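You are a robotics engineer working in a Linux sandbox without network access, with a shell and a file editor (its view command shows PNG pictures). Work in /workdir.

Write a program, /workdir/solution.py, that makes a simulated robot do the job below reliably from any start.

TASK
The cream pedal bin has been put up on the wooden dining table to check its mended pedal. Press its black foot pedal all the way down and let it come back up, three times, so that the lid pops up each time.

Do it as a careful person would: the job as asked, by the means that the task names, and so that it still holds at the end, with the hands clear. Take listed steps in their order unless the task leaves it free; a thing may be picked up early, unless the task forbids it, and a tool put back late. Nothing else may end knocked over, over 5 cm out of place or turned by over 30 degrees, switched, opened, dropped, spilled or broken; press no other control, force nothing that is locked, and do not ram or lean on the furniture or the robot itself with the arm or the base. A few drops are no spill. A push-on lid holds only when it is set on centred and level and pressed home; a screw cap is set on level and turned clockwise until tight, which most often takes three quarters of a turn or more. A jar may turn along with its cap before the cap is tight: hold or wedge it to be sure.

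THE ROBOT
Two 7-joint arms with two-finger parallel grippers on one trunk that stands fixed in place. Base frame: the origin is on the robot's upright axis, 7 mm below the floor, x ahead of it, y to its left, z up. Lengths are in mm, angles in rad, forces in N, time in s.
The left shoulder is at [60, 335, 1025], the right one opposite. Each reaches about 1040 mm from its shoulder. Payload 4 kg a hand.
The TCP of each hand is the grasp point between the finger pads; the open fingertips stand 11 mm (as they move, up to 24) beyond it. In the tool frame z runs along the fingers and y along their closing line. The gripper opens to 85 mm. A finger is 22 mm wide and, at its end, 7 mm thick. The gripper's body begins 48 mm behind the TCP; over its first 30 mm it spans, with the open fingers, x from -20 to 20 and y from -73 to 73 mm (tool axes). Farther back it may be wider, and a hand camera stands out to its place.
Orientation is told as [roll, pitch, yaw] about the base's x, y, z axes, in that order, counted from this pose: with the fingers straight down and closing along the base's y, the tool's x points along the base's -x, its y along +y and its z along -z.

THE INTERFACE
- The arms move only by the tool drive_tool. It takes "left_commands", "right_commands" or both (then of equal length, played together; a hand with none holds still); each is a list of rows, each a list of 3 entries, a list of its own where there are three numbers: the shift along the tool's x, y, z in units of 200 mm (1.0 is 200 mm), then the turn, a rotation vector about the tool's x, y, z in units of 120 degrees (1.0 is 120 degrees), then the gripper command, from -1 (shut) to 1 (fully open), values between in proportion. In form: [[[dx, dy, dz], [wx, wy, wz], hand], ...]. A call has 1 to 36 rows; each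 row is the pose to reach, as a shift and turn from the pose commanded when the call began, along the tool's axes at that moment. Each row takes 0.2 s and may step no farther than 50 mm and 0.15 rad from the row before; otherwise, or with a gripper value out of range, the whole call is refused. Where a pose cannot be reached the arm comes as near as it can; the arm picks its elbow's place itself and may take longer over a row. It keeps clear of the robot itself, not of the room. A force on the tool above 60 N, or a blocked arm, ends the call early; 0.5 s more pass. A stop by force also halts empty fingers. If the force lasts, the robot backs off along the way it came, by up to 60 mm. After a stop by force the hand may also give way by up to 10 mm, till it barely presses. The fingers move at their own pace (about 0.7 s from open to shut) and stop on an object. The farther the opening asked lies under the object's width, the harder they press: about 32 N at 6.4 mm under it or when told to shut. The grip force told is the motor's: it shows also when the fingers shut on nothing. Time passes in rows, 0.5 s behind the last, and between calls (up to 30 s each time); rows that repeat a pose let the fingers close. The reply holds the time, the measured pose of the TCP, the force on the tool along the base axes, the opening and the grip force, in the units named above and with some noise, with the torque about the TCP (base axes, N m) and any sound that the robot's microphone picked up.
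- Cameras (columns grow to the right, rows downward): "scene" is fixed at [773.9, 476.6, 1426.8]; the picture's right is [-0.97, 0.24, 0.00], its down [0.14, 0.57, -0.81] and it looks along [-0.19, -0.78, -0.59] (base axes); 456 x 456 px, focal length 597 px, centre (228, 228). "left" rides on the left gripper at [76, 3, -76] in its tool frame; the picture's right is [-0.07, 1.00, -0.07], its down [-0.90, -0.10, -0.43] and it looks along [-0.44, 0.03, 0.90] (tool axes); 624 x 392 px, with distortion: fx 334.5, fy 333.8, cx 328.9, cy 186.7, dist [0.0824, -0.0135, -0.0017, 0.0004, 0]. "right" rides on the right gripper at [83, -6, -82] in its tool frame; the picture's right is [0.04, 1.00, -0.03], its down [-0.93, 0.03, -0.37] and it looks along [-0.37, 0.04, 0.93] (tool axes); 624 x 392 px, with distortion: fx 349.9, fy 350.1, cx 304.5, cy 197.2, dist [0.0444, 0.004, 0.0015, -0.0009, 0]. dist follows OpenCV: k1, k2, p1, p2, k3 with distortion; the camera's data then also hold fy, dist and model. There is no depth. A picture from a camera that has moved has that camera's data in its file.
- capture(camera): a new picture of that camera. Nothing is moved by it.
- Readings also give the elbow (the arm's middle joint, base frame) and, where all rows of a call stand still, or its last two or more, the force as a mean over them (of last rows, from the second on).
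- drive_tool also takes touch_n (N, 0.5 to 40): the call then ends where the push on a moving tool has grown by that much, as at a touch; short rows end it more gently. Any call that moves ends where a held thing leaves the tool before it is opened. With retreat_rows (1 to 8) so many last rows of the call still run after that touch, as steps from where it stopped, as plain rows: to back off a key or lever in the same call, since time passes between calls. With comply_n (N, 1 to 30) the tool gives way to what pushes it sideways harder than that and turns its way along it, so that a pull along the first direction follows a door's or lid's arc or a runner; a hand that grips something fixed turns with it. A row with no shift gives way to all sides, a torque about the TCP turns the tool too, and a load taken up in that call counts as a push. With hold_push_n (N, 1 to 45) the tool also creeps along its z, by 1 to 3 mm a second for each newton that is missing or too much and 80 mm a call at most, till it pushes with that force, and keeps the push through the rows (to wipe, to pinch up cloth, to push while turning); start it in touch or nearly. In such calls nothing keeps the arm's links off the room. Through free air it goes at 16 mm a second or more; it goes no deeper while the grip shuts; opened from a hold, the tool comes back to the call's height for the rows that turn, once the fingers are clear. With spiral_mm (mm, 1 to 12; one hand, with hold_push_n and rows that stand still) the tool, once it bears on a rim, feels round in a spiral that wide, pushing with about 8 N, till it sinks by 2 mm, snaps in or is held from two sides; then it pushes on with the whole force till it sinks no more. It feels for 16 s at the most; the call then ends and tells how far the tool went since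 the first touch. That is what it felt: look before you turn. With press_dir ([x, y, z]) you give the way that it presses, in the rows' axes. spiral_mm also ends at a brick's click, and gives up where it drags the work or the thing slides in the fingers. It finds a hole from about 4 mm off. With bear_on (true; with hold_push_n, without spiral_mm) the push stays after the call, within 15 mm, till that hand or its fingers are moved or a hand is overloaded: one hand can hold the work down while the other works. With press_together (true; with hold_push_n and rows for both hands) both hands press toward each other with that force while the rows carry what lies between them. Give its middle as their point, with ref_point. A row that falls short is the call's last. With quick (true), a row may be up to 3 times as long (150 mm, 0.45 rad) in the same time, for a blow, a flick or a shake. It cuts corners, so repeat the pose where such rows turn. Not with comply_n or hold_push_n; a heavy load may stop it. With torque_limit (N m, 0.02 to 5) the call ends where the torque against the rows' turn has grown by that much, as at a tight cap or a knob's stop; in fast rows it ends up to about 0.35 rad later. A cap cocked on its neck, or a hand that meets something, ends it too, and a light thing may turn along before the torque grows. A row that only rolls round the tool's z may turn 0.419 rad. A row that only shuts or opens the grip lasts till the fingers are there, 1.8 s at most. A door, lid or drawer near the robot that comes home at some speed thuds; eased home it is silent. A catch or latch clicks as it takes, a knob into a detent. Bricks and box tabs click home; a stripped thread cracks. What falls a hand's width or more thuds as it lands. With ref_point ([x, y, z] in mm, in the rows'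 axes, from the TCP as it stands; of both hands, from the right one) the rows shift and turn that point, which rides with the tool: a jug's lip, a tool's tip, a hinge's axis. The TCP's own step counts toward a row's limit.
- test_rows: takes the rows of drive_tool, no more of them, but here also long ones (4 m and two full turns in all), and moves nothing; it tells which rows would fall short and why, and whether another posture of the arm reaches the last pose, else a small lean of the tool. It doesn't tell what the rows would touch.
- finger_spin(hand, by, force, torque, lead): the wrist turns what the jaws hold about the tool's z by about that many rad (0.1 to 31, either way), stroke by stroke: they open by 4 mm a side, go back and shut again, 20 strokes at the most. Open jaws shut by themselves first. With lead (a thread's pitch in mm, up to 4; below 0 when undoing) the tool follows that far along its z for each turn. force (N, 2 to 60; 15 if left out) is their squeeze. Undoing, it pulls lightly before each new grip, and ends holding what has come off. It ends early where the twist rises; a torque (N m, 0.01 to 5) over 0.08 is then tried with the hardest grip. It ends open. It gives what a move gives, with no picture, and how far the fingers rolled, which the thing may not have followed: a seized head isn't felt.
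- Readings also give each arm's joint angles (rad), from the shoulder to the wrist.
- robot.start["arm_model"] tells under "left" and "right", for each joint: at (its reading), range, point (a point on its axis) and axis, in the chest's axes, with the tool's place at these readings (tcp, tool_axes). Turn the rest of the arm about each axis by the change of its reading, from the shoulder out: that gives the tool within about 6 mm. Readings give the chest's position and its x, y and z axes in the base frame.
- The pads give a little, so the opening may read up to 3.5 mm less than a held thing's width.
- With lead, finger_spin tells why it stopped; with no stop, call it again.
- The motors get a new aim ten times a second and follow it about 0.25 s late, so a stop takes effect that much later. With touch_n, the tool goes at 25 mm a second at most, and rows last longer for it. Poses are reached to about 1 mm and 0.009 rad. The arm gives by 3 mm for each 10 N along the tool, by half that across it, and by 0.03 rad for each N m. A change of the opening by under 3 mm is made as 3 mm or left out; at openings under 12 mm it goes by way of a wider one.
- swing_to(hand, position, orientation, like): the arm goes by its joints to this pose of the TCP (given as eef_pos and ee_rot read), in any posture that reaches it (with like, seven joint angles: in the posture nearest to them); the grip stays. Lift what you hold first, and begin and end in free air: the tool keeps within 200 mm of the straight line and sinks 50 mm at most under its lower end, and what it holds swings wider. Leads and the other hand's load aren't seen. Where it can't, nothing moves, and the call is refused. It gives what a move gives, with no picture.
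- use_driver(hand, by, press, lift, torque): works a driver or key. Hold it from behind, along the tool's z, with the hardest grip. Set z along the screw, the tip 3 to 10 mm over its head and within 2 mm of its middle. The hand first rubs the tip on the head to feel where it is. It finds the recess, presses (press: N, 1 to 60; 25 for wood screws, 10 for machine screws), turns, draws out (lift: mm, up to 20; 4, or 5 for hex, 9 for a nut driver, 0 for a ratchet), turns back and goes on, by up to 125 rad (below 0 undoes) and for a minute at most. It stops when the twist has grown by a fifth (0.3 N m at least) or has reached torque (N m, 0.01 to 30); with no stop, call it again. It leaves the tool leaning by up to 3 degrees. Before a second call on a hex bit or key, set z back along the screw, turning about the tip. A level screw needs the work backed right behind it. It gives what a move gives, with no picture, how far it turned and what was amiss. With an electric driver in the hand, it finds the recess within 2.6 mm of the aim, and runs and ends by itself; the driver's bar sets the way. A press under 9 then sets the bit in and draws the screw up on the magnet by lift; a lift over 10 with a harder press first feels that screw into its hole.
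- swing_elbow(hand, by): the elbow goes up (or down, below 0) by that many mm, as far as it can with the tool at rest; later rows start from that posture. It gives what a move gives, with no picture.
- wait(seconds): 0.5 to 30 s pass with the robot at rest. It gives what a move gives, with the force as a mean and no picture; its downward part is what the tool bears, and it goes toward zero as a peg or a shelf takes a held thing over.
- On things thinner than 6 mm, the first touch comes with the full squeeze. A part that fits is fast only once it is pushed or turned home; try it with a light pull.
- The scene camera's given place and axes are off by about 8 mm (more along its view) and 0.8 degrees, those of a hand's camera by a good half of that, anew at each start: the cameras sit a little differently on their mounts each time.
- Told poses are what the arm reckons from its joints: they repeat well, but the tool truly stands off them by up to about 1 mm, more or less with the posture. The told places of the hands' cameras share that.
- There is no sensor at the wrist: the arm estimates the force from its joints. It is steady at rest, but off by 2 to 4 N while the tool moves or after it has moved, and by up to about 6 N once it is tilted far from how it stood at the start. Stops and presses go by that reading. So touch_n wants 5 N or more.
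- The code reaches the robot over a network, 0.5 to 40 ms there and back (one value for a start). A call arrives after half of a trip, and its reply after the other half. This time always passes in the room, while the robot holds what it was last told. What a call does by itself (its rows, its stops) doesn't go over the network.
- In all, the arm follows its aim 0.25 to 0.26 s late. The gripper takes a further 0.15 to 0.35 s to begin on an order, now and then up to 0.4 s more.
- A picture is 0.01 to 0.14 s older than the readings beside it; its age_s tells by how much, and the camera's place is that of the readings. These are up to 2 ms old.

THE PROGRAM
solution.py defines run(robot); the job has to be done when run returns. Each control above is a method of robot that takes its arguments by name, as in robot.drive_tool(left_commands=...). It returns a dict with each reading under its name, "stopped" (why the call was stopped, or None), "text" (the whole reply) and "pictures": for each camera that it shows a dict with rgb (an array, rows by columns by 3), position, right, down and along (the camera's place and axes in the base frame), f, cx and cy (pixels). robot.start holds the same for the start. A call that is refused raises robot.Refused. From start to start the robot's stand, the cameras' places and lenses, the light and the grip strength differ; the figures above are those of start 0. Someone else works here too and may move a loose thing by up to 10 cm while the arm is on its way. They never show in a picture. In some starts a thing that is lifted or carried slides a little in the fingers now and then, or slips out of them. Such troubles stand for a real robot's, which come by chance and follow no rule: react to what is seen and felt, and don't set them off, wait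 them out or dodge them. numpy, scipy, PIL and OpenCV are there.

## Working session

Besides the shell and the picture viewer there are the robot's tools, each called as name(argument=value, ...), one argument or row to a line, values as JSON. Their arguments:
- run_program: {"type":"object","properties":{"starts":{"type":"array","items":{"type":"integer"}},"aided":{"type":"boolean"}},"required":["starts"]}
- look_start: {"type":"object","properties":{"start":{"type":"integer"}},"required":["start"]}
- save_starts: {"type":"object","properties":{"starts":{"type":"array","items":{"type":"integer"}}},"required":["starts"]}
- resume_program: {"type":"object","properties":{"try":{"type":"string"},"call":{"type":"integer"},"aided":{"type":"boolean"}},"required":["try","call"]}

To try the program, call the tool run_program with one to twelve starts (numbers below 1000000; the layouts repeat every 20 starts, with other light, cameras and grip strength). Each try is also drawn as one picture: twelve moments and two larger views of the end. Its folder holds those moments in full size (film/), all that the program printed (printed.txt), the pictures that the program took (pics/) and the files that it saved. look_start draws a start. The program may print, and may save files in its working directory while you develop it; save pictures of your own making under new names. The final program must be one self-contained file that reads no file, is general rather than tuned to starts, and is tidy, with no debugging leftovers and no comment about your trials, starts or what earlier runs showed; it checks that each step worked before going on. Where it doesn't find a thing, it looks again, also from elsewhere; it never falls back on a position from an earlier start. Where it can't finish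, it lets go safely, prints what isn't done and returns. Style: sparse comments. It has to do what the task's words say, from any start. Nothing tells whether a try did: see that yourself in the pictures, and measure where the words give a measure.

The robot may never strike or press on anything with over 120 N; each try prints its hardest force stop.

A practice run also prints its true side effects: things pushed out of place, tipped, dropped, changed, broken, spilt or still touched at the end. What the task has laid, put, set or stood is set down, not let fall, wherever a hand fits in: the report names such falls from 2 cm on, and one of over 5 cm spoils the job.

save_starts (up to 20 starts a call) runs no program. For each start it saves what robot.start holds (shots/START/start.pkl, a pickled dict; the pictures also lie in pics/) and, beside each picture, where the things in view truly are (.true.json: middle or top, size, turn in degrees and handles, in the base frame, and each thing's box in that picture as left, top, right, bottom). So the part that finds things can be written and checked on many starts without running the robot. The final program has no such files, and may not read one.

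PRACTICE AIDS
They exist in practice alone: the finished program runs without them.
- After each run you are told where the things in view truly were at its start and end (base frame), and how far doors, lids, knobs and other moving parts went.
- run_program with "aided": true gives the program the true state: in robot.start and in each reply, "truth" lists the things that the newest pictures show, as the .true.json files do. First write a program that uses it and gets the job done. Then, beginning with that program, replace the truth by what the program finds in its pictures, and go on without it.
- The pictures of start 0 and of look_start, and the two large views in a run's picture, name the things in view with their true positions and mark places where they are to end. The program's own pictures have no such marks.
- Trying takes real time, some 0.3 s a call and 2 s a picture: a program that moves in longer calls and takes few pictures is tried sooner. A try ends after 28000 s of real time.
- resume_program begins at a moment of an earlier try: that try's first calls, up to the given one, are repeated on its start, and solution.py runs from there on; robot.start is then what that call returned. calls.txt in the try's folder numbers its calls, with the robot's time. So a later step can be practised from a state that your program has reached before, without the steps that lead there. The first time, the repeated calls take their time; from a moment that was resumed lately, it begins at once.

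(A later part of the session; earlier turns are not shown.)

View /workdir/pics/lids.png

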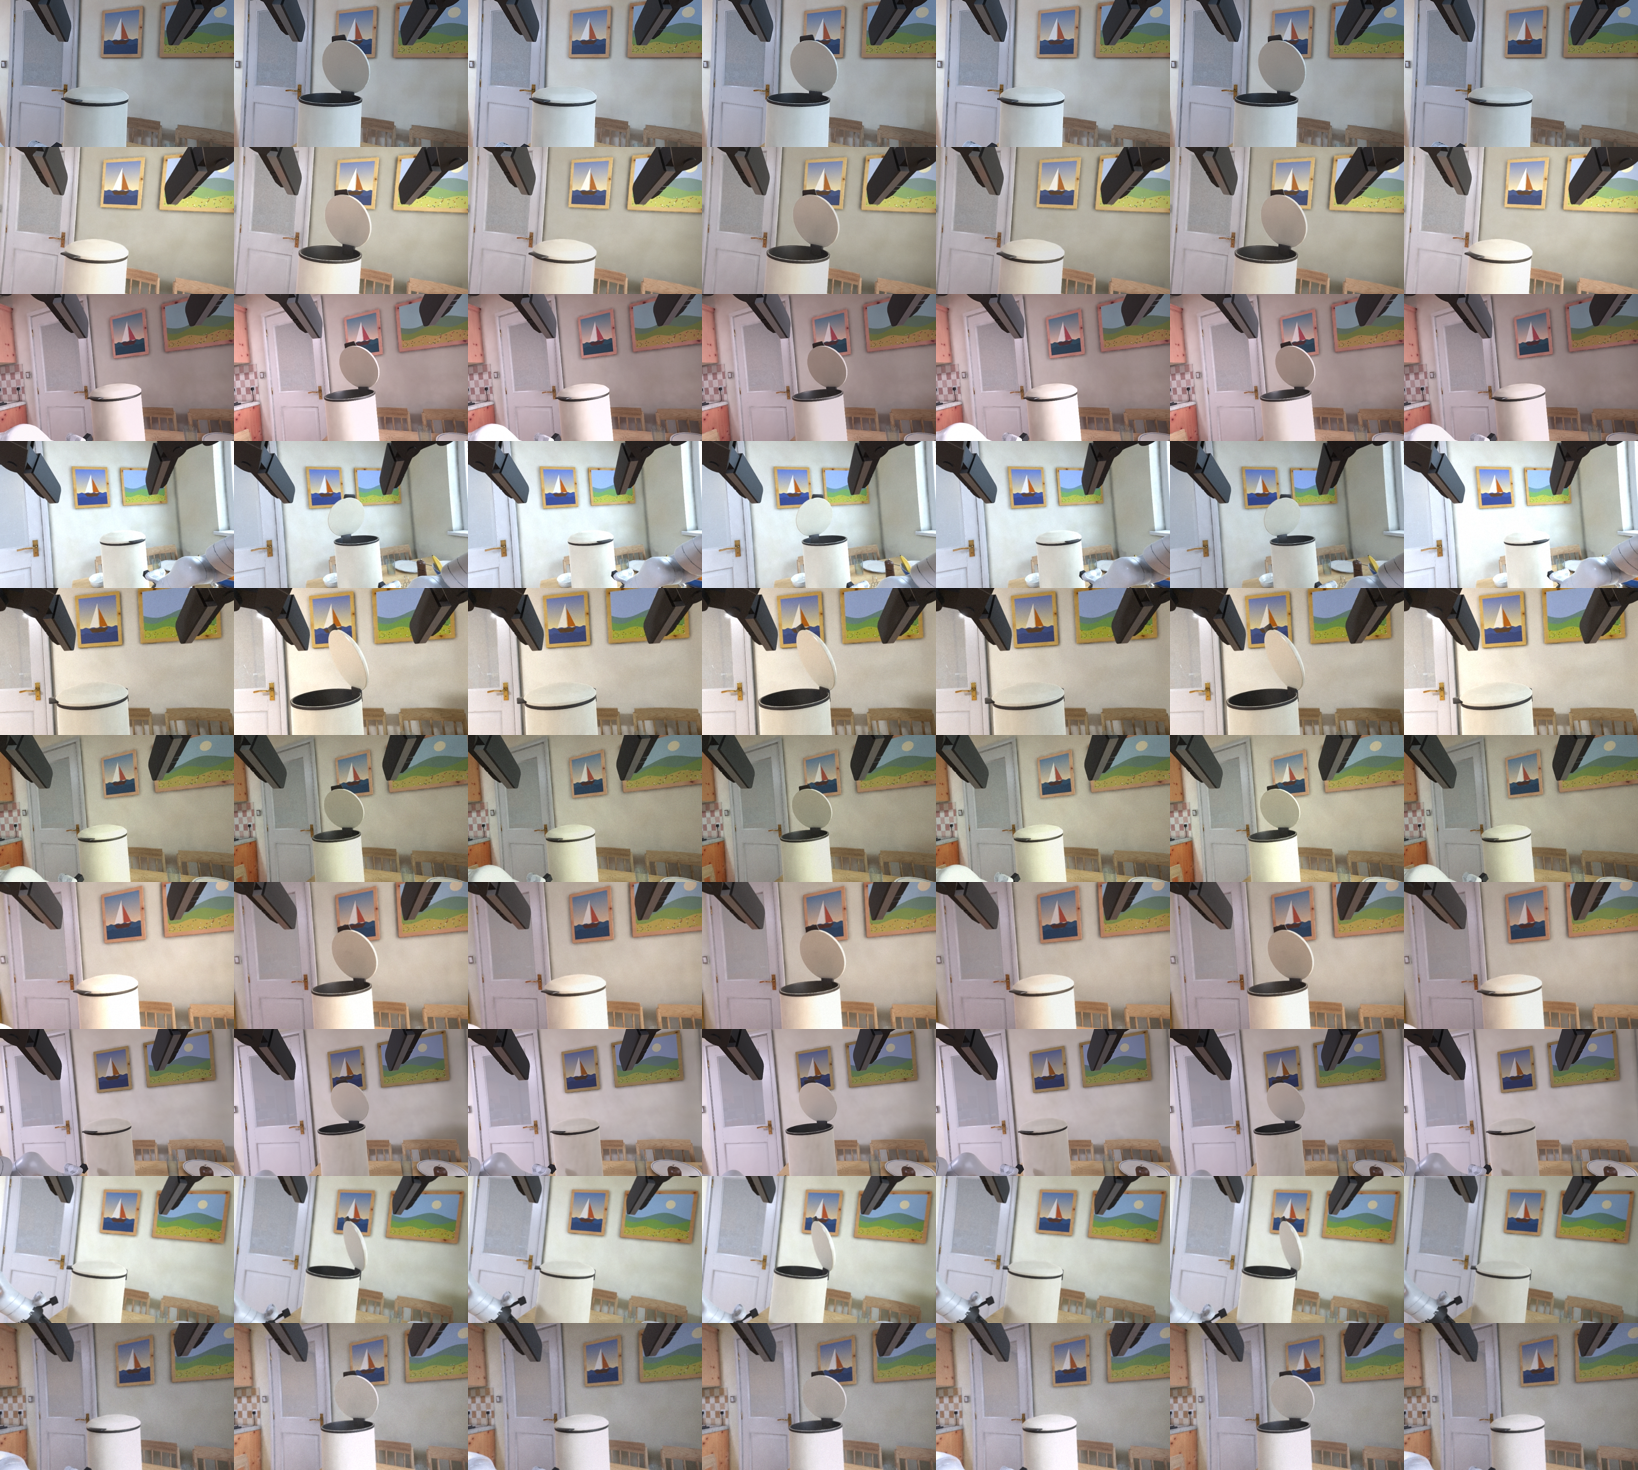

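View /workdir/runs/008_start2919/film.png

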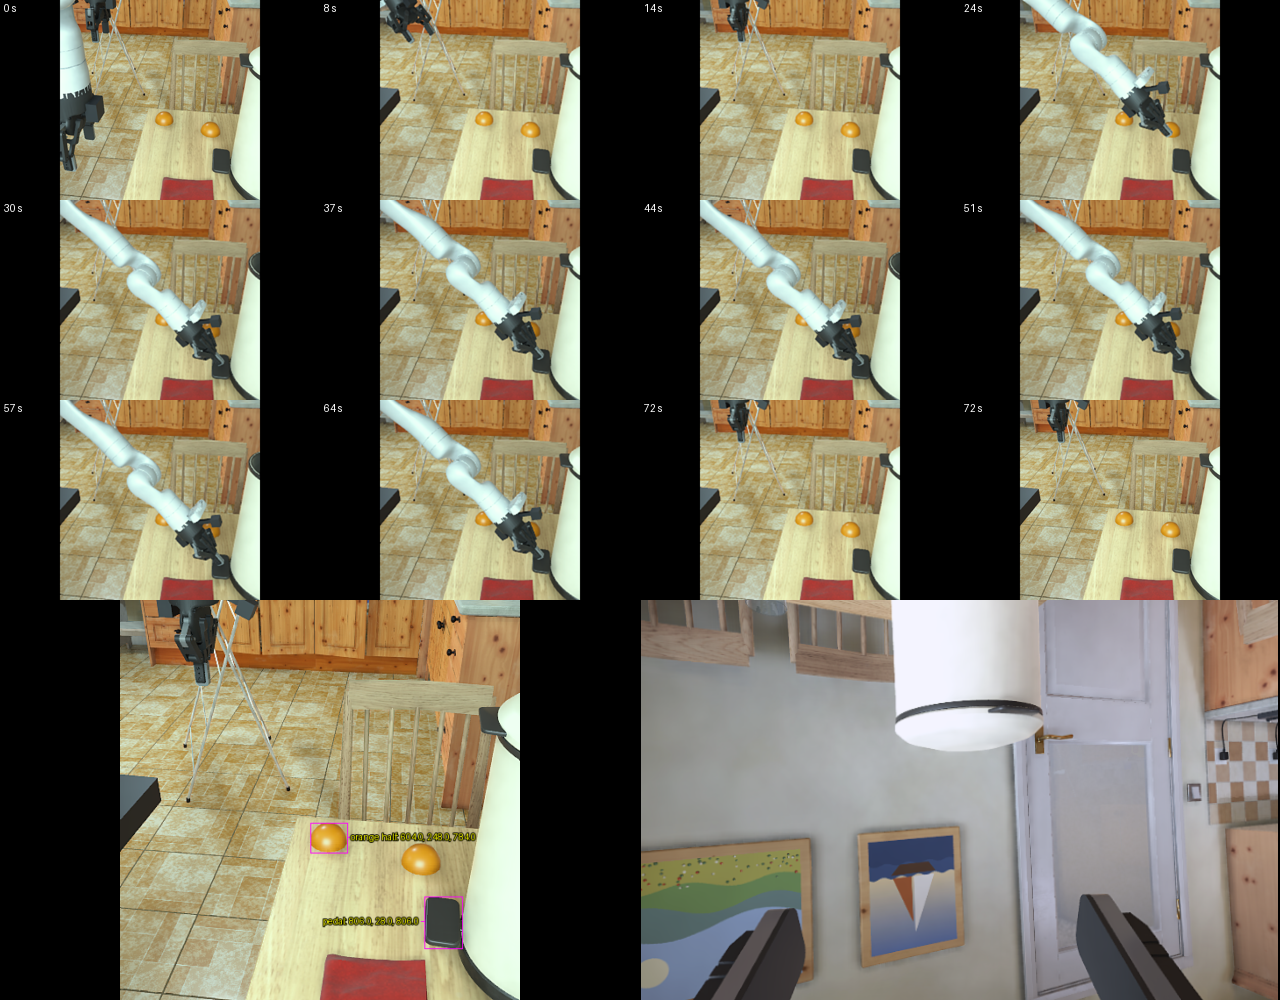

